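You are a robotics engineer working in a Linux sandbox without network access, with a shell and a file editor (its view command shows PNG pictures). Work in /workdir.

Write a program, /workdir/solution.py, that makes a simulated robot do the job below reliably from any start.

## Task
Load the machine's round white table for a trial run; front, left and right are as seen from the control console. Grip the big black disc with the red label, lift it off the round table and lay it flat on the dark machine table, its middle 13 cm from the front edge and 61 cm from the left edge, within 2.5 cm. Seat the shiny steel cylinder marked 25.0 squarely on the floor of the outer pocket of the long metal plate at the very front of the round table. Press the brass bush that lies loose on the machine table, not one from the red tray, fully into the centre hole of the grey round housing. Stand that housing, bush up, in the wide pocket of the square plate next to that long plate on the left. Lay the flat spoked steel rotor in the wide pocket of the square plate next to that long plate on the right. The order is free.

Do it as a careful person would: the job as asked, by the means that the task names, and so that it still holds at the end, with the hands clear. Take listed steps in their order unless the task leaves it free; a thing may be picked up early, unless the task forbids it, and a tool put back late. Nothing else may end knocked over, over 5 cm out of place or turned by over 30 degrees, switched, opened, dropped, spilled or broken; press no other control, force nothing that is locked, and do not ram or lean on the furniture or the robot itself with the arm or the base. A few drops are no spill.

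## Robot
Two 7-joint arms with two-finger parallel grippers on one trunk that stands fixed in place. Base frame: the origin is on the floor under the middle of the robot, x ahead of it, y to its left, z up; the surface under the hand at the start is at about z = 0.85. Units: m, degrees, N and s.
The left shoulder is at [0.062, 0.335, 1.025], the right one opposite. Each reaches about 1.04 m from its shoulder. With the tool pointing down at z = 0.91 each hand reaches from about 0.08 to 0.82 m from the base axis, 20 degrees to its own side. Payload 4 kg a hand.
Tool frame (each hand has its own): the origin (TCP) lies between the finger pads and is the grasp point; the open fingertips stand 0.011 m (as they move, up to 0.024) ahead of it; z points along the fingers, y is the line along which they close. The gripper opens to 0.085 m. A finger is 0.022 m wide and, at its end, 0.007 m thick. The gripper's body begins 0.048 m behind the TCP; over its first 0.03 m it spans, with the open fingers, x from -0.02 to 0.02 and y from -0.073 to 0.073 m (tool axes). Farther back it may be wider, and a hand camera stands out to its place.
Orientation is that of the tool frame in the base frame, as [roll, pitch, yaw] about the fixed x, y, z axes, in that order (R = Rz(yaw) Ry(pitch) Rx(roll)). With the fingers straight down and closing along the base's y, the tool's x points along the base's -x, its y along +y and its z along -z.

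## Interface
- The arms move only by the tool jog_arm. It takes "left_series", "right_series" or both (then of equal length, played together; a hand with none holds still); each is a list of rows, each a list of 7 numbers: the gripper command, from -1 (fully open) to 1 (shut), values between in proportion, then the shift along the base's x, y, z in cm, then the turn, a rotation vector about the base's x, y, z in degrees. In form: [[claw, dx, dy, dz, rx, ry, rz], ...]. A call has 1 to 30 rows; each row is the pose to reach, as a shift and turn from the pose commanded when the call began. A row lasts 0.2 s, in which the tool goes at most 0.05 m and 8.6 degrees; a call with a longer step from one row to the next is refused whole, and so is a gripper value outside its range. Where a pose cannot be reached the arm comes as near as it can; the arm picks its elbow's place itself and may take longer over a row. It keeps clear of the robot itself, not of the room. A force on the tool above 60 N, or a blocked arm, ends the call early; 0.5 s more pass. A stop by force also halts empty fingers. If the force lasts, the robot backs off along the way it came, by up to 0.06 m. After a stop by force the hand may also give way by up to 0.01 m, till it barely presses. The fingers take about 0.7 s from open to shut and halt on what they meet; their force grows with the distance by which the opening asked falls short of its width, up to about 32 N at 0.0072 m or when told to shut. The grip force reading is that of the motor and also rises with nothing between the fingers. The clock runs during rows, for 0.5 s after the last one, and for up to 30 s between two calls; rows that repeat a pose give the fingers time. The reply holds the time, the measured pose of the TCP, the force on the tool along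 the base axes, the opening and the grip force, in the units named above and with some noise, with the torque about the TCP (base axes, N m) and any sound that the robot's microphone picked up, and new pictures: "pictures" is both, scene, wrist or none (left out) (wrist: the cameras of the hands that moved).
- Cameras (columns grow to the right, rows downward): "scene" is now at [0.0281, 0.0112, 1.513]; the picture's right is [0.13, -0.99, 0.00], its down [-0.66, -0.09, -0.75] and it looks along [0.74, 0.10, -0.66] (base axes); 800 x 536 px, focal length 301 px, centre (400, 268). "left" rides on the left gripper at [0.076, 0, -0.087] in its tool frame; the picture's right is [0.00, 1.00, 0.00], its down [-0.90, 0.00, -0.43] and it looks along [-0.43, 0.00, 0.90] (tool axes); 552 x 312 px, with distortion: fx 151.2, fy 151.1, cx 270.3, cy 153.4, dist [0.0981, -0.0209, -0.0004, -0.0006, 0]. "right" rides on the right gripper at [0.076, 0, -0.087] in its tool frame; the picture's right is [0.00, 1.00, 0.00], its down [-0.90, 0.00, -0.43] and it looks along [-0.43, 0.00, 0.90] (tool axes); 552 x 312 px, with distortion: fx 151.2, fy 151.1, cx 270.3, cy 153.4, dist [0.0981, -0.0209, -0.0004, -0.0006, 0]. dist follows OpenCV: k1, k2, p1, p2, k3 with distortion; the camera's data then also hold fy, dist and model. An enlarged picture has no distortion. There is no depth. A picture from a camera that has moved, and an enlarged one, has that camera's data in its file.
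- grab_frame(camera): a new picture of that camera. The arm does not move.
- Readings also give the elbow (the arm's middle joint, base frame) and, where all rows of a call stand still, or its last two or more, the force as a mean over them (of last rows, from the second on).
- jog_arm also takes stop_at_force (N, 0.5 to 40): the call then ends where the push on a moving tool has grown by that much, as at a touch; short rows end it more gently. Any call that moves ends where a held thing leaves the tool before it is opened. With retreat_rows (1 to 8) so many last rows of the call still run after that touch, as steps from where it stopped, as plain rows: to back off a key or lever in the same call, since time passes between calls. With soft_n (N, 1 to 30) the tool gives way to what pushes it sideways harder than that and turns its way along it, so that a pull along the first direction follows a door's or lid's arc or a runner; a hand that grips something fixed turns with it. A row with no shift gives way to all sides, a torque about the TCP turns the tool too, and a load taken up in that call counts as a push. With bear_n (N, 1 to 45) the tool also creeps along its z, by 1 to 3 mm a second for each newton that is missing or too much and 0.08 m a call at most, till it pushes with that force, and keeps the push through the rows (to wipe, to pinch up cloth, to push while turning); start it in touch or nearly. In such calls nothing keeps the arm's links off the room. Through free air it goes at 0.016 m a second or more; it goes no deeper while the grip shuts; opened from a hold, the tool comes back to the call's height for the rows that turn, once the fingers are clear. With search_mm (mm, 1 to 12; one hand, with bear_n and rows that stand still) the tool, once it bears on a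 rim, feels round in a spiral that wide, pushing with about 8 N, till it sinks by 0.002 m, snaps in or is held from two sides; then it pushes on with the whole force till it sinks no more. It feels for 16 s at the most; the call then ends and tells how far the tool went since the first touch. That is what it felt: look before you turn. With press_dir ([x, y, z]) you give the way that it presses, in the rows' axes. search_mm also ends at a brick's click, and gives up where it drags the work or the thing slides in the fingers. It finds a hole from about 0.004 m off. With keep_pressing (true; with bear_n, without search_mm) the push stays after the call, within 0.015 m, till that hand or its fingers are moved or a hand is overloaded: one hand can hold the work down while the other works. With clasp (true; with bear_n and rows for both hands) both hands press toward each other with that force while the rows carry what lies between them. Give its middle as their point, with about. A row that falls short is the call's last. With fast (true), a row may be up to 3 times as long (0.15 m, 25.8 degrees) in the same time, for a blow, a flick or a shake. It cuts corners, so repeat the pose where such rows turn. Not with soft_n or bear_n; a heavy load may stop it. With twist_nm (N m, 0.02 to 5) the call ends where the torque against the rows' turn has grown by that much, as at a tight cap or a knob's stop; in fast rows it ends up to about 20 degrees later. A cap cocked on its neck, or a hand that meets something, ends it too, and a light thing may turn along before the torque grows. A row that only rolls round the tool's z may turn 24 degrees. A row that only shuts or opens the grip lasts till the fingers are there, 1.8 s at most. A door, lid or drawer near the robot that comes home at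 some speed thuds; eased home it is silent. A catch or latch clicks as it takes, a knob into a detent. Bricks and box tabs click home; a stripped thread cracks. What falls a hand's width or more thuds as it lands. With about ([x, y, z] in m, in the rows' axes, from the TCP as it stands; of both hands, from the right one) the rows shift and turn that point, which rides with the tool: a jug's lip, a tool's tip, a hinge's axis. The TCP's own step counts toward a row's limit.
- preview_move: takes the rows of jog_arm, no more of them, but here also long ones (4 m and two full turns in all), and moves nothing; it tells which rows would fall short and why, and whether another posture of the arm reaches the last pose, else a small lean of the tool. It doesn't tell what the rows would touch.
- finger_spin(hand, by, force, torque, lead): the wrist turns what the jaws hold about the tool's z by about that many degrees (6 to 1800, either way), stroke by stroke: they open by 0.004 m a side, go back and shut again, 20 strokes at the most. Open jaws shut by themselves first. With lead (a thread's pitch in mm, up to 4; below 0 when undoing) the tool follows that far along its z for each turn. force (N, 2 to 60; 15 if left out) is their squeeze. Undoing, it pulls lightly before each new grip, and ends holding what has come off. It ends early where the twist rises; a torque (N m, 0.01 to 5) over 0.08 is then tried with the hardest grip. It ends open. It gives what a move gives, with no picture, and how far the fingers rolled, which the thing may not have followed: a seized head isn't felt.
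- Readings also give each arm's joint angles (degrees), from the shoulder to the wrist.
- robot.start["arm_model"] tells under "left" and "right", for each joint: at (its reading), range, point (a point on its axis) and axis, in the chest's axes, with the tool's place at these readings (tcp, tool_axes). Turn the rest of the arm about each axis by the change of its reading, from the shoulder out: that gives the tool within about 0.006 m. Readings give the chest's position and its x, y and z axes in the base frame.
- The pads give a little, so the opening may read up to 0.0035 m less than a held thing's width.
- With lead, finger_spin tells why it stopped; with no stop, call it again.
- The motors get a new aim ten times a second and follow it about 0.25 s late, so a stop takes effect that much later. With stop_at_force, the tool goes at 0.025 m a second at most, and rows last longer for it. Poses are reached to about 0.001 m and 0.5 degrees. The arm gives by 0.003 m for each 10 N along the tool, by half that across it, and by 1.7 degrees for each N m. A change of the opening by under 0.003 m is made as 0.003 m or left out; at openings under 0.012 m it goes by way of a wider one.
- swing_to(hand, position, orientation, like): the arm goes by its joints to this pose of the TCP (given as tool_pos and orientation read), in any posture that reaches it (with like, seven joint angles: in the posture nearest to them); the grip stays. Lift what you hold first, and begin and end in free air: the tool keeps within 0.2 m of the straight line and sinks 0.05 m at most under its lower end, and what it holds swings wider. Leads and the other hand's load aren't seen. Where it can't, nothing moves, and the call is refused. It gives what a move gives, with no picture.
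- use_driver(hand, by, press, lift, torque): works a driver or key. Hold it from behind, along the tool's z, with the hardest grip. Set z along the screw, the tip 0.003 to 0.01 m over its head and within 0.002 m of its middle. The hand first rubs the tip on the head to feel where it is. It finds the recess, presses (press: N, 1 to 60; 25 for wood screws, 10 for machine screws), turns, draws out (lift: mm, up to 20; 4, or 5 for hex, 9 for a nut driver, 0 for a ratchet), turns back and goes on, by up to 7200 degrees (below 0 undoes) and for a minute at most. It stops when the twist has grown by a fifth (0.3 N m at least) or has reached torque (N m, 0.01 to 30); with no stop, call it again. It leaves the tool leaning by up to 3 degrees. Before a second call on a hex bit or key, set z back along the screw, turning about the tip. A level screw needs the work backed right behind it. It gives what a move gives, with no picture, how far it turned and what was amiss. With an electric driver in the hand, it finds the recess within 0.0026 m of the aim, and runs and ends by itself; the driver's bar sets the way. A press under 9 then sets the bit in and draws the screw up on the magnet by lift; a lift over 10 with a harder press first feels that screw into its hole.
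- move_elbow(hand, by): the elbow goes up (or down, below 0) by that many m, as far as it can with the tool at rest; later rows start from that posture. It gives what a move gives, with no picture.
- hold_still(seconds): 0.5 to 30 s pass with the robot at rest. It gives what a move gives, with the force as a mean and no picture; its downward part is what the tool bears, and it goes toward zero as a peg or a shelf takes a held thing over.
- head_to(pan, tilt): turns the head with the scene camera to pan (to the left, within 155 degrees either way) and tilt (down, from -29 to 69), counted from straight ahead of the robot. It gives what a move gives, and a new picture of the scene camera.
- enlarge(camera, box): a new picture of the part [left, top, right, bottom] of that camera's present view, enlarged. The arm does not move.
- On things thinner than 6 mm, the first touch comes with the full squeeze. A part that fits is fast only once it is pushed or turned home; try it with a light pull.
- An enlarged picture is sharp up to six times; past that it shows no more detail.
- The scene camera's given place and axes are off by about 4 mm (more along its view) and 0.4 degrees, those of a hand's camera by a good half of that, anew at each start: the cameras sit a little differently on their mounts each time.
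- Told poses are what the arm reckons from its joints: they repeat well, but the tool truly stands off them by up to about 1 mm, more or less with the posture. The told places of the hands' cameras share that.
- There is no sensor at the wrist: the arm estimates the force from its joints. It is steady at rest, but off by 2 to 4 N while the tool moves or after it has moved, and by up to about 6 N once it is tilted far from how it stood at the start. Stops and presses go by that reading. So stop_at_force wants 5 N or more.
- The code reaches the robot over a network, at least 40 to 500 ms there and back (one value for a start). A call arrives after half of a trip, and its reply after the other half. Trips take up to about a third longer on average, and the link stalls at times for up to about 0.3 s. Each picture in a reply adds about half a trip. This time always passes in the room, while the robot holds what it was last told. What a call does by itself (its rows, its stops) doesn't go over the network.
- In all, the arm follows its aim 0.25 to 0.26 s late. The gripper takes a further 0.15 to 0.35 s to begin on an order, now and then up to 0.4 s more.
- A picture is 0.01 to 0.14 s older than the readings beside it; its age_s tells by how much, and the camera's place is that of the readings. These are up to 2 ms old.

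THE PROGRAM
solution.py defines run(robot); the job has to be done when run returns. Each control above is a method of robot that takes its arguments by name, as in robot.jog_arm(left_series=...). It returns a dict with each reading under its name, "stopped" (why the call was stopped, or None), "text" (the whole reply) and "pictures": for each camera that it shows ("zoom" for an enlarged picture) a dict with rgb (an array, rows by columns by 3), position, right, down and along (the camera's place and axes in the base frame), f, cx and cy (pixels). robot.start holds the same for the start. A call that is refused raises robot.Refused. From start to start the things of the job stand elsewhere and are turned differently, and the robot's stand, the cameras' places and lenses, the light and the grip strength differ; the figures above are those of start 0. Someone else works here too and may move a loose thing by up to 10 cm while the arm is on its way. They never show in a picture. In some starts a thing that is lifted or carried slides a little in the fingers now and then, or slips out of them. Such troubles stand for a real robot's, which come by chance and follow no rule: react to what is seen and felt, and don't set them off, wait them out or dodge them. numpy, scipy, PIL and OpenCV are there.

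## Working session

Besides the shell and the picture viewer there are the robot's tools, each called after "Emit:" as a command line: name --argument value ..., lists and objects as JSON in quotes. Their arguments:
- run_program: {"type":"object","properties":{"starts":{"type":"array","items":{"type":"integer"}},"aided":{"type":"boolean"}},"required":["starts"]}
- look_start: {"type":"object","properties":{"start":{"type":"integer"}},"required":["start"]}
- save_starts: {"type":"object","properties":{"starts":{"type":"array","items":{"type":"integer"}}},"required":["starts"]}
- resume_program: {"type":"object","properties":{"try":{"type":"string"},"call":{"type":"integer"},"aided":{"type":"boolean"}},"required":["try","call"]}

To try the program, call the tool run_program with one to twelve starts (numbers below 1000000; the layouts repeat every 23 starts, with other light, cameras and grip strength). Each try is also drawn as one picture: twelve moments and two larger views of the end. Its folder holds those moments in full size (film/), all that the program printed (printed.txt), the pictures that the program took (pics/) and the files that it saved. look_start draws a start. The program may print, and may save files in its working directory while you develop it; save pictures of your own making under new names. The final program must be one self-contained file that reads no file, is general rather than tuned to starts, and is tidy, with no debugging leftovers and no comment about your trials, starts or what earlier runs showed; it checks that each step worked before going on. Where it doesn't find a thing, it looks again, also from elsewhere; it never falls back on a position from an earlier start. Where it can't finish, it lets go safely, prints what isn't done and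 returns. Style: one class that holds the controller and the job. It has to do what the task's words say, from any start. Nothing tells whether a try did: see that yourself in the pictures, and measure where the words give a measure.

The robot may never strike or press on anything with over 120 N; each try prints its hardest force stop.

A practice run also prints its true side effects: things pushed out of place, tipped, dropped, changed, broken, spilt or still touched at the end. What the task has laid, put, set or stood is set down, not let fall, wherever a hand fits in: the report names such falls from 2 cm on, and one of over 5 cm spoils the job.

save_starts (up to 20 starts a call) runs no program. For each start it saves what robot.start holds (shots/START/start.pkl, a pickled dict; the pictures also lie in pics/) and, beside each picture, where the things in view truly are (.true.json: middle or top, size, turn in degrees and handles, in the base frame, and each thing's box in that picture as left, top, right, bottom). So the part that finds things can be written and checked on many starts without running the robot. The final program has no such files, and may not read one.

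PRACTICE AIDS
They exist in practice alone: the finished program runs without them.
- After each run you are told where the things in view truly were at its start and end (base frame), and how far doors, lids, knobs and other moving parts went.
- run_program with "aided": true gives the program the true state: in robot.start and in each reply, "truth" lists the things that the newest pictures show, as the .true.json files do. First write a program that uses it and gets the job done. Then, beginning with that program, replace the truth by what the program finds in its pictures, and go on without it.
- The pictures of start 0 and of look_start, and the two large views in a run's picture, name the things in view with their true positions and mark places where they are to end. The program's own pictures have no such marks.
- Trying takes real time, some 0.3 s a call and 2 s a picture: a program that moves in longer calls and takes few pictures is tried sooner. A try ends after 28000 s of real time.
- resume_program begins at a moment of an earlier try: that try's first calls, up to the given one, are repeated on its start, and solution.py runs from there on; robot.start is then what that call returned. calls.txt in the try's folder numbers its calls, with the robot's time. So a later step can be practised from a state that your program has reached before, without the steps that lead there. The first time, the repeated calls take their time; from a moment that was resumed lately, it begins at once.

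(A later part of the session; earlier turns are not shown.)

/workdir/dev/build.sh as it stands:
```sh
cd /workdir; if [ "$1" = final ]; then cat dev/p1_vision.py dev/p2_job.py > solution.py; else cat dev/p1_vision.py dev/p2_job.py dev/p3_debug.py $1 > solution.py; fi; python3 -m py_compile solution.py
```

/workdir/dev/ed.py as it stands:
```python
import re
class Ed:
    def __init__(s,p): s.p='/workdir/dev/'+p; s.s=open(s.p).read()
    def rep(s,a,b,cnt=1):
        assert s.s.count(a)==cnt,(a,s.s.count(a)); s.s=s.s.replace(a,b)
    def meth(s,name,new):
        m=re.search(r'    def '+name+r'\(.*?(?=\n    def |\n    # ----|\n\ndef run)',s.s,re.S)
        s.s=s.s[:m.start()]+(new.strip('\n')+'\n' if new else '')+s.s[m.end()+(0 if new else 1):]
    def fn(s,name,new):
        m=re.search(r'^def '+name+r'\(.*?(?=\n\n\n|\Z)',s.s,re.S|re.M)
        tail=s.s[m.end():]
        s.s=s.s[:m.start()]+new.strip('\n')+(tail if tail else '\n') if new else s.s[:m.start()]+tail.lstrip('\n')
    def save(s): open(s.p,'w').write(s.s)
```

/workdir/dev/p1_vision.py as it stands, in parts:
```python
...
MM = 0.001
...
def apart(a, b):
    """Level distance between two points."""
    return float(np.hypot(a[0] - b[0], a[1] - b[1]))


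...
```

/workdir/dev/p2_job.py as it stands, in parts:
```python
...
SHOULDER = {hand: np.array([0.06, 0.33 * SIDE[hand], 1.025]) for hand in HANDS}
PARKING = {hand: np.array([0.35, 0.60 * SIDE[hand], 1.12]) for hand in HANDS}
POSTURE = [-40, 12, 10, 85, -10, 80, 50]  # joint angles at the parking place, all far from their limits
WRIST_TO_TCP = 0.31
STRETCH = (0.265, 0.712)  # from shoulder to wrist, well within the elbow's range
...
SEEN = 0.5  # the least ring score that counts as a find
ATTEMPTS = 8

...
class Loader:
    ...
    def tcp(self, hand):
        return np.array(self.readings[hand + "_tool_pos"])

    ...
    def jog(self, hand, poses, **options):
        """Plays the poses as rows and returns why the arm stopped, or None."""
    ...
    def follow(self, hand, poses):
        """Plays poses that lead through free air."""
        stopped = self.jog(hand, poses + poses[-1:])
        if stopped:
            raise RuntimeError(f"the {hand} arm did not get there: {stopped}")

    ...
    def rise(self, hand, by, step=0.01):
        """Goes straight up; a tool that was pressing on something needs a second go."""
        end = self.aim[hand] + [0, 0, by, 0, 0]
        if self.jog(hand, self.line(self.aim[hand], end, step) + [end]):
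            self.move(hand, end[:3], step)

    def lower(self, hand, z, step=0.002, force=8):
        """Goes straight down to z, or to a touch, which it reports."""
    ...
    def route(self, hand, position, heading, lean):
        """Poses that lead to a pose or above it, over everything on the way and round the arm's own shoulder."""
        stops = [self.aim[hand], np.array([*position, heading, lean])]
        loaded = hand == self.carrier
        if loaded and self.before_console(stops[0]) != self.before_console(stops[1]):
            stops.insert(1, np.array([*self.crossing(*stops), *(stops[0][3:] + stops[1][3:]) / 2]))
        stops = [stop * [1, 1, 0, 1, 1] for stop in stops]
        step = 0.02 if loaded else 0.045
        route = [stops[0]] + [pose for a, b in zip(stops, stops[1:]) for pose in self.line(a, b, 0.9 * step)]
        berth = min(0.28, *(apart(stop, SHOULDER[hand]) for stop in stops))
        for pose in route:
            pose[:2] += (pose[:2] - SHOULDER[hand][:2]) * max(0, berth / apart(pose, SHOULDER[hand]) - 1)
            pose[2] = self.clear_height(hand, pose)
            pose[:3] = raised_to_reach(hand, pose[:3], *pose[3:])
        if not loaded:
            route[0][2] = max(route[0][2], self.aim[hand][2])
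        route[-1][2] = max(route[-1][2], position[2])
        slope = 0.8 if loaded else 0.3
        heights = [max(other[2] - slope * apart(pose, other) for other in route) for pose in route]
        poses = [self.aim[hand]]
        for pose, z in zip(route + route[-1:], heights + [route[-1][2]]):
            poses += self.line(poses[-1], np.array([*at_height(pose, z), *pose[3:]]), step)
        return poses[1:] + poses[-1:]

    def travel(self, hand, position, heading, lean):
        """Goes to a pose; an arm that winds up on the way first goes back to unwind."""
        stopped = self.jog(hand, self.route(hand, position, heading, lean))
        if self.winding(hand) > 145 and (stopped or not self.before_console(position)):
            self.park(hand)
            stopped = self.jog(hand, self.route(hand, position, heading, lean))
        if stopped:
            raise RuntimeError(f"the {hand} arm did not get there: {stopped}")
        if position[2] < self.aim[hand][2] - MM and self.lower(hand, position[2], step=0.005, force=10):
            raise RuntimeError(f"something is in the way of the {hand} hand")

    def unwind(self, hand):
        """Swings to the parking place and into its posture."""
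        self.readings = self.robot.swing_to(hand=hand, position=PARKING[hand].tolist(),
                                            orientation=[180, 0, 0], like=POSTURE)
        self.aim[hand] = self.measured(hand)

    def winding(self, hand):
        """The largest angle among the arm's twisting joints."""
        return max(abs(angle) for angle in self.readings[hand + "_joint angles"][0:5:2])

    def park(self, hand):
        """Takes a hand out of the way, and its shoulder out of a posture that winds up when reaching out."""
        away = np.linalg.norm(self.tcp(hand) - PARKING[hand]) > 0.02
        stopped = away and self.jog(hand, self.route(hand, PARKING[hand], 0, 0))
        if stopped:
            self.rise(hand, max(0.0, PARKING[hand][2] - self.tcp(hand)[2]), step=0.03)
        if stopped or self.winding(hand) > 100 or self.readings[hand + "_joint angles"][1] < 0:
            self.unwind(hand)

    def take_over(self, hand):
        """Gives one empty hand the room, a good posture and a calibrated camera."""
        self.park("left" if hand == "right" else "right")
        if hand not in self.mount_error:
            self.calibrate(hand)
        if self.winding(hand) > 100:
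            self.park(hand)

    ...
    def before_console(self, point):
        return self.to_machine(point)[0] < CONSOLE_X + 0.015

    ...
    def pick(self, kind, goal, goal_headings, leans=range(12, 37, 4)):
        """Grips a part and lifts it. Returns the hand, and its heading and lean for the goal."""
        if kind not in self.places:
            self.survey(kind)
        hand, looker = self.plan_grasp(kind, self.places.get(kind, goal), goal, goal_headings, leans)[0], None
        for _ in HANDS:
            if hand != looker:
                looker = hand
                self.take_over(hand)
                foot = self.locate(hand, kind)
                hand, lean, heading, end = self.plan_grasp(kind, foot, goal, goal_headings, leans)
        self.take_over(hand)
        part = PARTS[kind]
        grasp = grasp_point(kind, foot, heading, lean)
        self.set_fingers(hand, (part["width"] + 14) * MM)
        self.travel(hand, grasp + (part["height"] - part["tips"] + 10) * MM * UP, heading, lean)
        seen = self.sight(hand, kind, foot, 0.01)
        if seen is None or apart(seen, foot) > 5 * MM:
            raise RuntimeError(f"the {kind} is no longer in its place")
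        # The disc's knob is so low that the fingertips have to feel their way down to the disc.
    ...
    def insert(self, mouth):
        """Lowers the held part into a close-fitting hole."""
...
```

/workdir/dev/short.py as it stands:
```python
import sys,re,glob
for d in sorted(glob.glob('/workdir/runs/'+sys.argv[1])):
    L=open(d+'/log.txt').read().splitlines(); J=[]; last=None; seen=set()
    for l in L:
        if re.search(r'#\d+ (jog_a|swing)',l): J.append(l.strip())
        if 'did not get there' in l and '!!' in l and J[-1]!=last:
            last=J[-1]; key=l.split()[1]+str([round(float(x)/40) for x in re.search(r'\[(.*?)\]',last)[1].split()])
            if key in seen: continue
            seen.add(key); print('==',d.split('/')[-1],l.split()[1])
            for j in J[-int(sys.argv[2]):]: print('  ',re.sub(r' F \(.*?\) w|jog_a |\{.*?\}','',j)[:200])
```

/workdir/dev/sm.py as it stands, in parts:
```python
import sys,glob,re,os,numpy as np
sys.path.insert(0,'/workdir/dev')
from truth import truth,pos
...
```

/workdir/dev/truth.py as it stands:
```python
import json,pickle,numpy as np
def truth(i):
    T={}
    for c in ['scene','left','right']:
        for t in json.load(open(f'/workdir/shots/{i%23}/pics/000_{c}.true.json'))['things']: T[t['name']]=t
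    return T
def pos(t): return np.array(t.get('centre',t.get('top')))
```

```bash
cd /workdir && grep "POST\|Refused" runs/019_start5/log.txt | sed 's/POST //; s/, /,/g; s/[()]//g'
```

```text
plane 0.21,-0.55 -33,11,13 -47,-20,6 -24,0,46 16,35,-19 -45,11,-2
plane 0.25,-0.17 -37,11,8 -14,-30,-25 -50,-31,-69 -130,-45,-111 -176,-27,-97
plane 0.3,-0.32 -37,11,8 -26,-28,-13 -31,-8,-29 7,39,-40 -74,15,-42
plane 0.33,-0.26 -36,11,10 -19,-18,-23 -40,0,-57 6,39,-42 -78,17,-49
plane 0.35,-0.24 -36,11,9 -17,-12,-27 -24,-2,-44 7,38,-38 -73,15,-39
plane 0.27,-0.42 -36,11,9 -36,-29,-5 -25,-9,6 12,36,-28 -58,12,-20
plane 0.3,-0.1 -36,11,8 -4,-5,-43 16,12,-42 9,37,-34 -68,14,-33
plane 0.4,-0.35 -37,11,8 -21,-8,-15 -20,3,-16 14,35,-24 -52,11,-10
plane 0.25,0 -37,11,8 10,6,-53 48,18,-26 16,35,-19 -45,11,-2
out15 0.21,-0.55 -75,15,-43 -98,-23,-24 -82,2,-13 4,41,-48 -85,20,-61
out15 0.25,-0.17 -75,16,-43 -55,-45,-32 -58,-42,-64 -129,-47,-106 -175,-27,-98
out15 0.3,-0.32 -75,16,-44 -61,-34,-26 -78,-19,-60 -129,-48,-105 -175,-27,-98
out15 0.33,-0.26 -76,16,-45 -65,-32,-43 -88,-33,-72 -128,-50,-99 -175,-27,-97
out15 0.35,-0.24 -76,16,-44 -70,-28,-55 -86,-36,-69 -128,-50,-98 -176,-27,-98
out15 0.27,-0.42 -75,16,-44 -85,-36,-22 -90,-12,-47 -129,-48,-103 -176,-27,-98
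out15 0.3,-0.1 -75,16,-43 -56,-30,-68 -67,-37,-86 -130,-46,-108 -175,-27,-97
out15 0.4,-0.35 -75,15,-43 -78,-15,-58 -117,-14,-97 -131,-44,-114 -175,-28,-97
out15 0.25,0 -76,16,-45 -51,-32,-79 -61,-36,-100 -132,-43,-117 -176,-28,-97
out25 0.21,-0.55 -78,17,-49 -104,-24,-27 -88,2,-19 -132,-43,-119 -176,-27,-98
out25 0.25,-0.17 -79,17,-50 -38,-38,-32 -57,-42,-64 -129,-47,-106 -175,-27,-98
out25 0.3,-0.32 -79,17,-50 -80,-40,-29 -95,-34,-60 -127,-54,-90 -174,-30,-92
out25 0.33,-0.26 -80,17,-50 -54,-26,-40 -82,-22,-77 -130,-47,-108 -176,-28,-97
out25 0.35,-0.24 -79,17,-50 -74,-32,-56 -88,-39,-67 -128,-52,-94 -175,-28,-96
out25 0.27,-0.42 -78,17,-49 -90,-37,-23 -98,-14,-52 -128,-50,-99 -175,-27,-98
out25 0.3,-0.1 -79,17,-50 -60,-34,-66 -67,-37,-86 -130,-46,-108 -176,-28,-97
out25 0.4,-0.35 -78,17,-49 -84,-19,-60 -115,-16,-93 -130,-46,-110 -176,-27,-98
out25 0.25,0 -79,17,-50 -52,-37,-75 -60,-36,-100 -132,-43,-117 -176,-27,-97
in15 0.21,-0.55 -12,12,41 -21,-23,21 30,-22,82 37,34,24 -10,13,44
in15 0.25,-0.17 -10,13,44 16,-25,-12 -19,-5,-64 4,41,-49 -87,22,-66
in15 0.3,-0.32 -11,13,42 2,-26,0 1,-7,-2 17,34,-15 -42,11,2
in15 0.33,-0.26 -11,12,42 9,-17,-3 4,-1,-14 17,35,-17 -43,11,0
in15 0.35,-0.24 -11,13,42 12,-11,-4 9,-2,-12 18,34,-13 -40,11,4
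in15 0.27,-0.42 -12,13,41 -12,-30,5 3,-11,30 22,33,-6 -34,11,12
in15 0.3,-0.1 -11,13,42 26,-4,-16 34,9,-20 19,34,-12 -41,11,3
in15 0.4,-0.35 -12,13,41 7,-8,9 8,2,12 26,33,3 -28,11,20
in15 0.25,0 -11,13,42 36,3,-25 62,16,-8 25,34,0 -30,11,17
in25 0.21,-0.55 -12,13,40 -22,-23,21 30,-22,82 37,34,24 -10,12,43
in25 0.25,-0.17 -10,13,43 17,-25,-12 -16,-4,-62 4,41,-50 -87,22,-67
in25 0.3,-0.32 -13,12,40 2,-27,0 1,-8,-2 17,34,-16 -42,11,1
in25 0.33,-0.26 -11,13,42 10,-17,-3 5,-1,-13 17,35,-16 -42,11,1
in25 0.35,-0.24 -11,13,42 12,-10,-4 9,-2,-12 18,34,-13 -40,11,4
in25 0.27,-0.42 -12,12,40 -12,-29,5 3,-10,30 22,34,-5 -33,11,12
in25 0.3,-0.1 -11,12,42 26,-4,-16 34,9,-20 19,34,-12 -41,11,3
in25 0.4,-0.35 -13,12,40 9,-8,11 9,2,14 26,33,2 -28,11,19
in25 0.25,0 -12,12,40 35,3,-26 62,16,-8 25,34,0 -30,11,18
```

```bash
cd /workdir && cat > /tmp/e.py <<'E'
import sys; sys.path.insert(0,'/workdir/dev')
from ed import Ed
e=Ed('p2_job.py')
e.rep('''POSTURE = [-40, 12, 10, 85, -10, 80, 50]  # joint angles at the parking place, all far from their limits
''','''POSTURE = [-10, 13, 42, 80, 5, 88, 40]  # joint angles at the parking place, the elbow a little inward
''')
e.rep('''        return poses[1:] + poses[-1:]
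''','''        return poses[1:]
''')
e.meth('travel','''    def travel(self, hand, position, heading, lean):
        self.follow(hand, self.route(hand, position, heading, lean))
        if self.winding(hand) > 160 and not self.before_console(position):
            raise RuntimeError(f"the {hand} arm has wound up to its limit")
        if position[2] < self.aim[hand][2] - MM and self.lower(hand, position[2], step=0.005, force=10):
            raise RuntimeError(f"something is in the way of the {hand} hand")
''')
e.meth('park','''    def park(self, hand):
        """Takes an empty hand out of the way and undoes any drift of the arm's posture."""
        away = np.linalg.norm(self.tcp(hand) - PARKING[hand]) > 0.02
        stopped = away and self.jog(hand, self.route(hand, PARKING[hand], 0, 0))
        if stopped:
            self.rise(hand, max(0.0, PARKING[hand][2] - self.tcp(hand)[2]), step=0.03)
        if stopped or max(abs(np.subtract(self.readings[hand + "_joint angles"], POSTURE)[:3])) > 20:
            self.unwind(hand)
''')
e.rep('''                looker = hand
                self.take_over(hand)
''','''                looker = hand
                self.take_over(hand)
                if apart(self.places.get(kind, goal), SHOULDER[hand]) < 0.45:
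                    self.park(hand)
''')
e.rep('ATTEMPTS = 8','ATTEMPTS = 10')
e.save()
E
python3 /tmp/e.py; sh dev/build.sh; cat dev/sm.py
```

```text
import sys,glob,re,os,numpy as np
sys.path.insert(0,'/workdir/dev')
from truth import truth,pos
lo=int(sys.argv[1]); hi=int(sys.argv[2]) if len(sys.argv)>2 else 9999
for d in sorted(glob.glob('/workdir/runs/*_start*')):
    n=int(os.path.basename(d)[:3]); st=int(d.split('start')[-1].split('_')[0])
    if not lo<=n<=hi or not os.path.exists(d+'/log.txt'): continue
    L=open(d+'/log.txt').read(); last={}
    for m in re.finditer(r'TRUE ([a-z ]+) (\[.*?\]) (\d+) (\[.*?\])',L): last[m[1]]=(np.array(eval(m[2])),int(m[3]),eval(m[4]))
    d0=pos(truth(st)['disc'])[:2]-[.78,-.135]
    G={'disc':(.398,.16),'setting master':(.732,-.1),'tall housing':(.76,.0385),'rotor':(.76,-.2385),'brass bush':(.76,.0385)}
    out=[]
    for k,g in G.items():
        if k in last:
            c,t,z=last[k]; e=(c[:2]-d0-g)*1000
            out.append(f'{k.split()[-1][:4]} {e[0]:.0f},{e[1]:.0f} z{z[0]*1000:.0f}'+(f' t{t}' if t else ''))
    t=re.findall(r'#(\d+) \w+ [lr] ([\d.]+)',L)
    print(n,'s%d'%st,' | '.join(out),'| t',t[-1][1] if t else '', 'snap' if 'snap' in L else 'NOSNAP','srch',L.count("'search_mm'"),'troubles',len(open(d+'/printed.txt').read().strip().splitlines()))
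```

Emit:
run_program --starts '[17,18,20,21,22,37]' --aided true

```text
start 17: the program ran to its end; ended at 471 s after 225 calls; force stops 0; side effects: none; picture: runs/020_start17/film.png
truly, at the start (base frame, m): disc middle [0.73, -0.085, 0.967], turned -90.0 degrees; machine table front top [0.348, -0.09, 0.85], turned -90.0 degrees; setting master middle [0.447, -0.091, 0.862], turned -175.0 degrees; first housing nest top [0.682, -0.05, 0.93], turned 180.0 degrees; tall housing middle [0.306, 0.001, 0.865], turned -22.0 degrees; sixth wide nest top [0.71, 0.088, 0.929], turned 150.0 degrees; rotor middle [0.289, -0.306, 0.856], turned -125.0 degrees; first wide nest top [0.71, -0.189, 0.929], turned -150.0 degrees; index button middle [0.556, -0.25, 0.911], slid to -0.0 (shut 0.0, open 0.005); brass bush middle [0.4, -0.19, 0.856], turned -90.0 degrees; ram button middle [0.556, -0.305, 0.911], slid to -0.0 (shut 0.0, open 0.005); gauge button middle [0.556, -0.36, 0.911], slid to -0.0 (shut 0.0, open 0.005); cycle button middle [0.556, -0.415, 0.911], slid to -0.0 (shut 0.0, open 0.005); reset button middle [0.556, -0.47, 0.911], slid to -0.0 (shut 0.0, open 0.005); emergency stop middle [0.556, -0.535, 0.932], slid to 0.0 (shut 0.0, open 0.008); lamp switch middle [0.556, -0.61, 0.916], turned to 90.0 degrees (shut 0.0, open 90.0)
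truly, at the end (base frame, m): disc middle [0.351, 0.209, 0.878], turned -91.0 degrees; machine table front top [0.348, -0.09, 0.85], turned -90.0 degrees; setting master middle [0.682, -0.05, 0.942], turned -179.0 degrees; first housing nest top [0.682, -0.05, 0.93], turned 180.0 degrees; tall housing middle [0.711, 0.088, 0.944], turned -23.0 degrees; sixth wide nest top [0.71, 0.088, 0.929], turned 150.0 degrees; rotor middle [0.709, -0.187, 0.935], turned -117.0 degrees; first wide nest top [0.71, -0.189, 0.929], turned -150.0 degrees; emergency stop middle [0.556, -0.535, 0.932], slid to 0.0 (shut 0.0, open 0.008); lamp switch middle [0.556, -0.61, 0.916], turned to 90.0 degrees (shut 0.0, open 90.0); brass bush middle [0.518, 0.549, 0.86], turned -90.0 degrees; housing middle [0.535, 0.634, 0.867], turned -6.0 degrees; reset button middle [0.556, -0.47, 0.911], slid to -0.0 (shut 0.0, open 0.005); brass bush middle [0.518, 0.515, 0.86], turned -90.0 degrees; housing middle [0.535, 0.695, 0.867], turned -43.0 degrees; brass bush middle [0.518, 0.481, 0.86], turned -90.0 degrees
truly, parts that move: index button slides from 0 (shut) to 5 (open) mm: -0 at the start, -0 to -0 on the way, -0 at the end; ram button slides from 0 (shut) to 5 (open) mm: -0 at the start, -0 to -0 on the way, -0 at the end; gauge button slides from 0 (shut) to 5 (open) mm: -0 at the start, -0 to -0 on the way, -0 at the end; cycle button slides from 0 (shut) to 5 (open) mm: -0 at the start, -0 to -0 on the way, -0 at the end; reset button slides from 0 (shut) to 5 (open) mm: -0 at the start, -0 to -0 on the way, -0 at the end; emergency stop slides from 0 (shut) to 8 (open) mm: 0 at the start, 0 to 0 on the way, 0 at the end; lamp switch turns from 0 (shut) to 90 (open) degrees: 90 at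 the start, 90 to 90 on the way, 90 at the end; near box flap turns from 0 (shut) to 175 (open) degrees: 158.1 at the start, 158.1 to 158.1 on the way, 158.1 at the end
While trying to press the bush home: the right arm did not get there: it fell short.

start 18: the program ran to its end; ended at 508 s after 229 calls; force stops 0; side effects: none; picture: runs/020_start18/film.png
truly, at the start (base frame, m): disc middle [0.73, -0.085, 0.967], turned -90.0 degrees; machine table front top [0.348, -0.09, 0.85], turned -90.0 degrees; setting master middle [0.261, -0.029, 0.862], turned 57.0 degrees; first housing nest top [0.682, -0.05, 0.93], turned 180.0 degrees; tall housing middle [0.458, -0.075, 0.865], turned -59.0 degrees; sixth wide nest top [0.71, 0.089, 0.929], turned 150.0 degrees; rotor middle [0.288, -0.183, 0.856], turned -161.0 degrees; first wide nest top [0.71, -0.188, 0.929], turned -150.0 degrees; brass bush middle [0.4, -0.19, 0.856], turned -90.0 degrees; index button middle [0.556, -0.25, 0.911], slid to -0.0 (shut 0.0, open 0.005); ram button middle [0.556, -0.305, 0.911], slid to -0.0 (shut 0.0, open 0.005); gauge button middle [0.556, -0.36, 0.911], slid to -0.0 (shut 0.0, open 0.005); cycle button middle [0.556, -0.415, 0.911], slid to -0.0 (shut 0.0, open 0.005); reset button middle [0.556, -0.47, 0.911], slid to -0.0 (shut 0.0, open 0.005); emergency stop middle [0.556, -0.535, 0.932], slid to 0.0 (shut 0.0, open 0.008); brass bush middle [0.518, 0.481, 0.86], turned -90.0 degrees
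truly, at the end (base frame, m): disc middle [0.352, 0.208, 0.878], turned -90.0 degrees; machine table front top [0.348, -0.09, 0.85], turned -90.0 degrees; setting master middle [0.682, -0.05, 0.942], turned 61.0 degrees; first housing nest top [0.682, -0.05, 0.93], turned 180.0 degrees; tall housing middle [0.708, 0.089, 0.944], turned -53.0 degrees; sixth wide nest top [0.71, 0.089, 0.929], turned 150.0 degrees; rotor middle [0.71, -0.188, 0.935], turned -131.0 degrees; first wide nest top [0.71, -0.188, 0.929], turned -150.0 degrees; emergency stop middle [0.556, -0.535, 0.932], slid to 0.0 (shut 0.0, open 0.008); lamp switch middle [0.556, -0.61, 0.916], turned to 90.0 degrees (shut 0.0, open 90.0); brass bush middle [0.518, 0.549, 0.86], turned -90.0 degrees; housing middle [0.535, 0.634, 0.867], turned -6.0 degrees; reset button middle [0.556, -0.47, 0.911], slid to -0.0 (shut 0.0, open 0.005); brass bush middle [0.518, 0.515, 0.86], turned -90.0 degrees; housing middle [0.535, 0.695, 0.867], turned -43.0 degrees; brass bush middle [0.518, 0.481, 0.86], turned -90.0 degrees
truly, parts that move: index button slides from 0 (shut) to 5 (open) mm: -0 at the start, -0 to -0 on the way, -0 at the end; ram button slides from 0 (shut) to 5 (open) mm: -0 at the start, -0 to -0 on the way, -0 at the end; gauge button slides from 0 (shut) to 5 (open) mm: -0 at the start, -0 to -0 on the way, -0 at the end; cycle button slides from 0 (shut) to 5 (open) mm: -0 at the start, -0 to -0 on the way, -0 at the end; reset button slides from 0 (shut) to 5 (open) mm: -0 at the start, -0 to -0 on the way, -0 at the end; emergency stop slides from 0 (shut) to 8 (open) mm: 0 at the start, 0 to 0 on the way, 0 at the end; lamp switch turns from 0 (shut) to 90 (open) degrees: 90 at the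 start, 90 to 90 on the way, 90 at the end; near box flap turns from 0 (shut) to 175 (open) degrees: 158.1 at the start, 158.1 to 158.1 on the way, 158.1 at the end
While trying to press the bush home: the right arm did not get there: it fell short.
While trying to put the cylinder into its pocket: the cylinder slipped out of the fingers.

start 20: the program ran to its end; ended at 456 s after 213 calls; force stops 0; side effects: none; picture: runs/020_start20/film.png
truly, at the start (base frame, m): disc middle [0.73, -0.085, 0.967], turned -90.0 degrees; machine table front top [0.348, -0.09, 0.85], turned -90.0 degrees; setting master middle [0.323, -0.209, 0.862], turned -26.0 degrees; first housing nest top [0.682, -0.05, 0.93], turned 180.0 degrees; tall housing middle [0.282, -0.113, 0.865], turned -173.0 degrees; sixth wide nest top [0.71, 0.088, 0.929], turned 150.0 degrees; rotor middle [0.382, -0.117, 0.856], turned -3.0 degrees; first wide nest top [0.71, -0.189, 0.929], turned -150.0 degrees; index button middle [0.556, -0.25, 0.911], slid to -0.0 (shut 0.0, open 0.005); ram button middle [0.556, -0.305, 0.911], slid to -0.0 (shut 0.0, open 0.005); brass bush middle [0.4, -0.19, 0.856], turned -90.0 degrees; gauge button middle [0.556, -0.36, 0.911], slid to -0.0 (shut 0.0, open 0.005); cycle button middle [0.556, -0.415, 0.911], slid to -0.0 (shut 0.0, open 0.005); reset button middle [0.556, -0.47, 0.911], slid to -0.0 (shut 0.0, open 0.005); emergency stop middle [0.556, -0.535, 0.932], slid to 0.0 (shut 0.0, open 0.008)
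truly, at the end (base frame, m): disc middle [0.351, 0.209, 0.878], turned -90.0 degrees; machine table front top [0.348, -0.09, 0.85], turned -90.0 degrees; setting master middle [0.682, -0.05, 0.942], turned -29.0 degrees; first housing nest top [0.682, -0.05, 0.93], turned 180.0 degrees; tall housing middle [0.708, 0.088, 0.944], turned -176.0 degrees; sixth wide nest top [0.71, 0.088, 0.929], turned 150.0 degrees; rotor middle [0.708, -0.19, 0.935], turned 19.0 degrees; first wide nest top [0.71, -0.189, 0.929], turned -150.0 degrees; emergency stop middle [0.556, -0.535, 0.932], slid to 0.0 (shut 0.0, open 0.008); lamp switch middle [0.556, -0.61, 0.916], turned to 90.0 degrees (shut 0.0, open 90.0); brass bush middle [0.518, 0.549, 0.86], turned -90.0 degrees; housing middle [0.535, 0.634, 0.867], turned -6.0 degrees; reset button middle [0.556, -0.47, 0.911], slid to -0.0 (shut 0.0, open 0.005); brass bush middle [0.518, 0.515, 0.86], turned -90.0 degrees; housing middle [0.535, 0.695, 0.867], turned -43.0 degrees; brass bush middle [0.518, 0.481, 0.86], turned -90.0 degrees
truly, parts that move: index button slides from 0 (shut) to 5 (open) mm: -0 at the start, -0 to -0 on the way, -0 at the end; ram button slides from 0 (shut) to 5 (open) mm: -0 at the start, -0 to -0 on the way, -0 at the end; gauge button slides from 0 (shut) to 5 (open) mm: -0 at the start, -0 to -0 on the way, -0 at the end; cycle button slides from 0 (shut) to 5 (open) mm: -0 at the start, -0 to -0 on the way, -0 at the end; reset button slides from 0 (shut) to 5 (open) mm: -0 at the start, -0 to -0 on the way, -0 at the end; emergency stop slides from 0 (shut) to 8 (open) mm: 0 at the start, 0 to 0 on the way, 0 at the end; lamp switch turns from 0 (shut) to 90 (open) degrees: 90 at the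 start, 90 to 90 on the way, 90 at the end; near box flap turns from 0 (shut) to 175 (open) degrees: 158.1 at the start, 158.1 to 158.1 on the way, 158.1 at the end
While trying to press the bush home: the right arm did not get there: it fell short.

start 21: the program ran to its end; ended at 643 s after 297 calls; force stops 0; side effects: none; picture: runs/020_start21/film.png
truly, at the start (base frame, m): disc middle [0.73, -0.085, 0.967], turned -90.0 degrees; machine table front top [0.348, -0.09, 0.85], turned -90.0 degrees; setting master middle [0.415, -0.093, 0.862], turned -5.0 degrees; first housing nest top [0.682, -0.05, 0.93], turned 180.0 degrees; tall housing middle [0.341, -0.041, 0.865], turned -161.0 degrees; sixth wide nest top [0.71, 0.088, 0.929], turned 150.0 degrees; rotor middle [0.338, -0.523, 0.856], turned -51.0 degrees; first wide nest top [0.71, -0.189, 0.929], turned -150.0 degrees; brass bush middle [0.4, -0.19, 0.856], turned -90.0 degrees; ram button middle [0.556, -0.305, 0.911], slid to -0.0 (shut 0.0, open 0.005); index button middle [0.556, -0.25, 0.911], slid to -0.0 (shut 0.0, open 0.005); gauge button middle [0.556, -0.36, 0.911], slid to -0.0 (shut 0.0, open 0.005); cycle button middle [0.556, -0.415, 0.911], slid to -0.0 (shut 0.0, open 0.005); reset button middle [0.556, -0.47, 0.911], slid to -0.0 (shut 0.0, open 0.005); emergency stop middle [0.556, -0.535, 0.932], slid to 0.0 (shut 0.0, open 0.008); housing middle [0.816, 0.182, 0.943], turned -52.0 degrees
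truly, at the end (base frame, m): disc middle [0.351, 0.209, 0.878], turned -91.0 degrees; machine table front top [0.348, -0.09, 0.85], turned -90.0 degrees; setting master middle [0.682, -0.05, 0.942], turned 3.0 degrees; first housing nest top [0.682, -0.05, 0.93], turned 180.0 degrees; tall housing middle [0.708, 0.089, 0.944], turned -172.0 degrees; sixth wide nest top [0.71, 0.088, 0.929], turned 150.0 degrees; rotor middle [0.707, -0.191, 0.935], turned -22.0 degrees; first wide nest top [0.71, -0.189, 0.929], turned -150.0 degrees; emergency stop middle [0.556, -0.535, 0.932], slid to 0.0 (shut 0.0, open 0.008); lamp switch middle [0.556, -0.61, 0.916], turned to 90.0 degrees (shut 0.0, open 90.0); brass bush middle [0.518, 0.549, 0.86], turned -90.0 degrees; housing middle [0.535, 0.634, 0.867], turned -6.0 degrees; reset button middle [0.556, -0.47, 0.911], slid to -0.0 (shut 0.0, open 0.005); brass bush middle [0.518, 0.515, 0.86], turned -90.0 degrees; housing middle [0.535, 0.695, 0.867], turned -43.0 degrees; brass bush middle [0.518, 0.481, 0.86], turned -90.0 degrees
truly, parts that move: ram button slides from 0 (shut) to 5 (open) mm: -0 at the start, -0 to -0 on the way, -0 at the end; index button slides from 0 (shut) to 5 (open) mm: -0 at the start, -0 to -0 on the way, -0 at the end; gauge button slides from 0 (shut) to 5 (open) mm: -0 at the start, -0 to -0 on the way, -0 at the end; cycle button slides from 0 (shut) to 5 (open) mm: -0 at the start, -0 to -0 on the way, -0 at the end; reset button slides from 0 (shut) to 5 (open) mm: -0 at the start, -0 to -0 on the way, -0 at the end; emergency stop slides from 0 (shut) to 8 (open) mm: 0 at the start, 0 to 0 on the way, 0 at the end; lamp switch turns from 0 (shut) to 90 (open) degrees: 90 at the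 start, 90 to 90 on the way, 90 at the end; near box flap turns from 0 (shut) to 175 (open) degrees: 158.1 at the start, 158.1 to 158.1 on the way, 158.1 at the end
While trying to put the cylinder into its pocket: the cylinder does not go in.
While trying to put the cylinder into its pocket: the cylinder does not go in.
While trying to put the cylinder into its pocket: the cylinder does not go in.

start 22: the program ran to its end; ended at 458 s after 230 calls; force stops 0; side effects: none; picture: runs/020_start22/film.png
truly, at the start (base frame, m): disc middle [0.68, -0.135, 0.967], turned -90.0 degrees; machine table front top [0.298, -0.14, 0.85], turned -90.0 degrees; setting master middle [0.272, -0.194, 0.862], turned 168.0 degrees; first housing nest top [0.632, -0.1, 0.93], turned 180.0 degrees; tall housing middle [0.316, -0.023, 0.865], turned -31.0 degrees; sixth wide nest top [0.66, 0.038, 0.929], turned 150.0 degrees; rotor middle [0.372, -0.419, 0.856], turned -18.0 degrees; first wide nest top [0.66, -0.239, 0.929], turned -150.0 degrees; brass bush middle [0.35, -0.24, 0.856], turned -90.0 degrees; index button middle [0.506, -0.3, 0.911], slid to -0.0 (shut 0.0, open 0.005); ram button middle [0.506, -0.355, 0.911], slid to -0.0 (shut 0.0, open 0.005); gauge button middle [0.506, -0.41, 0.911], slid to -0.0 (shut 0.0, open 0.005); cycle button middle [0.506, -0.465, 0.911], slid to -0.0 (shut 0.0, open 0.005)
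truly, at the end (base frame, m): disc middle [0.299, 0.161, 0.878], turned -90.0 degrees; machine table front top [0.298, -0.14, 0.85], turned -90.0 degrees; setting master middle [0.632, -0.1, 0.942], turned 166.0 degrees; first housing nest top [0.632, -0.1, 0.93], turned 180.0 degrees; tall housing middle [0.659, 0.036, 0.944], turned 33.0 degrees; sixth wide nest top [0.66, 0.038, 0.929], turned 150.0 degrees; rotor middle [0.66, -0.24, 0.935], turned 17.0 degrees; first wide nest top [0.66, -0.239, 0.929], turned -150.0 degrees; emergency stop middle [0.506, -0.585, 0.932], slid to 0.0 (shut 0.0, open 0.008); lamp switch middle [0.506, -0.66, 0.916], turned to 90.0 degrees (shut 0.0, open 90.0); reset button middle [0.506, -0.52, 0.911], slid to -0.0 (shut 0.0, open 0.005); housing middle [0.485, 0.584, 0.867], turned -6.0 degrees; housing middle [0.485, 0.645, 0.867], turned -43.0 degrees; cycle button middle [0.506, -0.465, 0.911], slid to -0.0 (shut 0.0, open 0.005); brass bush middle [0.468, 0.499, 0.86], turned -90.0 degrees; housing middle [0.485, 0.706, 0.867], turned -80.0 degrees
truly, parts that move: index button slides from 0 (shut) to 5 (open) mm: -0 at the start, -0 to -0 on the way, -0 at the end; ram button slides from 0 (shut) to 5 (open) mm: -0 at the start, -0 to -0 on the way, -0 at the end; gauge button slides from 0 (shut) to 5 (open) mm: -0 at the start, -0 to -0 on the way, -0 at the end; cycle button slides from 0 (shut) to 5 (open) mm: -0 at the start, -0 to -0 on the way, -0 at the end; emergency stop slides from 0 (shut) to 8 (open) mm: 0 at the start, 0 to 0 on the way, 0 at the end; lamp switch turns from 0 (shut) to 90 (open) degrees: 90 at the start, 90 to 90 on the way, 90 at the end; reset button slides from 0 (shut) to 5 (open)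 mm: -0 at the start, -0 to -0 on the way, -0 at the end; near box flap turns from 0 (shut) to 175 (open) degrees: 158.1 at the start, 158.1 to 158.1 on the way, 158.1 at the end
While trying to put the rotor into its pocket: the rotor slipped out of the fingers.
While trying to put the rotor into its pocket: the rotor is no longer in its place.

start 37: the program ran to its end; ended at 441 s after 216 calls; force stops 0; side effects: none; picture: runs/020_start37/film.png
truly, at the start (base frame, m): disc middle [0.68, -0.135, 0.967], turned -90.0 degrees; machine table front top [0.298, -0.14, 0.85], turned -90.0 degrees; setting master middle [0.341, 0.024, 0.862], turned 130.0 degrees; first housing nest top [0.632, -0.1, 0.93], turned 180.0 degrees; tall housing middle [0.391, -0.073, 0.865], turned 158.0 degrees; sixth wide nest top [0.66, 0.038, 0.929], turned 150.0 degrees; rotor middle [0.219, -0.548, 0.856], turned 40.0 degrees; first wide nest top [0.66, -0.239, 0.929], turned -150.0 degrees; housing middle [0.766, 0.132, 0.943], turned -52.0 degrees; index button middle [0.506, -0.3, 0.911], slid to -0.0 (shut 0.0, open 0.005); ram button middle [0.506, -0.355, 0.911], slid to -0.0 (shut 0.0, open 0.005); brass bush middle [0.35, -0.24, 0.856], turned -90.0 degrees; gauge button middle [0.506, -0.41, 0.911], slid to -0.0 (shut 0.0, open 0.005); cycle button middle [0.506, -0.465, 0.911], slid to -0.0 (shut 0.0, open 0.005); reset button middle [0.506, -0.52, 0.911], slid to -0.0 (shut 0.0, open 0.005); round table middle [0.9, -0.1, 0.919], turned to -0.0 degrees (shut 0.0, open 360.0)
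truly, at the end (base frame, m): disc middle [0.302, 0.16, 0.878], turned -90.0 degrees; machine table front top [0.298, -0.14, 0.85], turned -90.0 degrees; setting master middle [0.632, -0.1, 0.942], turned 138.0 degrees; first housing nest top [0.632, -0.1, 0.93], turned 180.0 degrees; tall housing middle [0.66, 0.038, 0.944], turned -142.0 degrees; sixth wide nest top [0.66, 0.038, 0.929], turned 150.0 degrees; rotor middle [0.659, -0.238, 0.935], turned 65.0 degrees; first wide nest top [0.66, -0.239, 0.929], turned -150.0 degrees; emergency stop middle [0.506, -0.585, 0.932], slid to 0.0 (shut 0.0, open 0.008); lamp switch middle [0.506, -0.66, 0.916], turned to 90.0 degrees (shut 0.0, open 90.0); reset button middle [0.506, -0.52, 0.911], slid to -0.0 (shut 0.0, open 0.005); housing middle [0.485, 0.584, 0.867], turned -6.0 degrees; housing middle [0.485, 0.645, 0.867], turned -43.0 degrees; cycle button middle [0.506, -0.465, 0.911], slid to -0.0 (shut 0.0, open 0.005); brass bush middle [0.468, 0.499, 0.86], turned -90.0 degrees; housing middle [0.485, 0.706, 0.867], turned -80.0 degrees
truly, parts that move: index button slides from 0 (shut) to 5 (open) mm: -0 at the start, -0 to -0 on the way, -0 at the end; ram button slides from 0 (shut) to 5 (open) mm: -0 at the start, -0 to -0 on the way, -0 at the end; gauge button slides from 0 (shut) to 5 (open) mm: -0 at the start, -0 to -0 on the way, -0 at the end; cycle button slides from 0 (shut) to 5 (open) mm: -0 at the start, -0 to -0 on the way, -0 at the end; reset button slides from 0 (shut) to 5 (open) mm: -0 at the start, -0 to -0 on the way, -0 at the end; round table turns from 0 (shut) to 360 (open) degrees: -0 at the start, -0 to -0 on the way, -0 at the end; emergency stop slides from 0 (shut) to 8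 (open) mm: 0 at the start, 0 to 0 on the way, 0 at the end; lamp switch turns from 0 (shut) to 90 (open) degrees: 90 at the start, 90 to 90 on the way, 90 at the end
While trying to put the rotor into its pocket: the rotor is no longer in its place.
```

```bash
cd /workdir; wc -l dev/p1_vision.py dev/p2_job.py; python3 dev/short.py '020*' 6 | cut -c1-220 | head -60
```

```text
  319 dev/p1_vision.py
  845 dev/p2_job.py
 1164 total
== 020_start17 press_bush
   #64 r 141.2 [301.6 -1.7 927.7] (-179.8,-0.2,-7) 29.7 J (49,21,-6,104,3,55,-63)
   #66 r 144.3 [301.7 -1.7 927.6] (-179.8,-0.1,-7) 85.1 J (49,21,-6,104,3,55,-63)
   #68 r 149.3 [276.8 -35.2 928.6] (179.4,-17.4,55) 85.1 J (36,8,-20,127,6,29,-5)
   #71 r 152.4 [275.2 -37.4 928.6] (179.4,-17.4,55) 85.1 J (36,7,-20,128,6,28,-5)
   #74 r 156.1 [275.2 -37.4 928.5] (179.4,-17.4,55) 0.0 J (36,7,-20,128,6,28,-5)
   #76 r 159.3 [301.6 -1.3 921.6] (179.9,0.5,54.8) 0.0 J (40,23,-18,104,9,55,-7)
== 020_start18 inspect
   #61 r 148.9 [453.2 -71.9 896.2] (-179.7,-0.1,-43.7) 20.4 J (42,30,13,95,-8,55,-69) 
   #62 r 151.1 [453.1 -72.1 896.3] (-179.8,-0.2,-43.7) 30.3 J (42,30,13,95,-8,55,-70)
   #63 r 152.8 [454.1 -73.0 926.8] (-179.9,-0.2,-42.9) 30.3 J (42,28,14,93,-7,60,-69)
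   #65 r 156.3 [454.1 -73.0 926.6] (-179.9,-0.2,-42.9) 85.2 J (42,28,14,93,-7,60,-69)
   #67 r 161.9 [420.1 -100.1 959.5] (179.7,-18.2,33.4) 85.2 J (30,10,-3,116,1,36,0)
   #70 r 165.6 [416.1 -97.5 959.3] (179.7,-18.2,33.9) 85.2 J (30,10,-3,116,1,36,0)
== 020_start20 inspect
   #64 r 152.3 [282.2 -115.9 895.8] (-179.8,-0.4,-5.8) 20.9 J (36,13,-9,124,3,43,-53) 
   #65 r 154.4 [282.1 -115.9 895.8] (-179.9,-0.4,-5.8) 30.4 J (36,13,-9,124,3,43,-53)
   #66 r 156.1 [279.9 -117.9 927.6] (-179.9,-0.1,-7) 30.4 J (36,9,-9,121,2,50,-53)
   #68 r 159.3 [279.8 -118.0 927.4] (-179.9,0,-6.9) 85.1 J (36,9,-9,121,2,50,-53)
   #70 r 163.9 [247.6 -146.5 931.1] (-179.6,-17.6,43) 85.1 J (37,-8,-6,141,-2,29,2)
   #73 r 167.2 [246.4 -149.4 933.2] (-179.6,-17.6,42.9) 85.1 J (37,-9,-6,141,-3,30,3)
```

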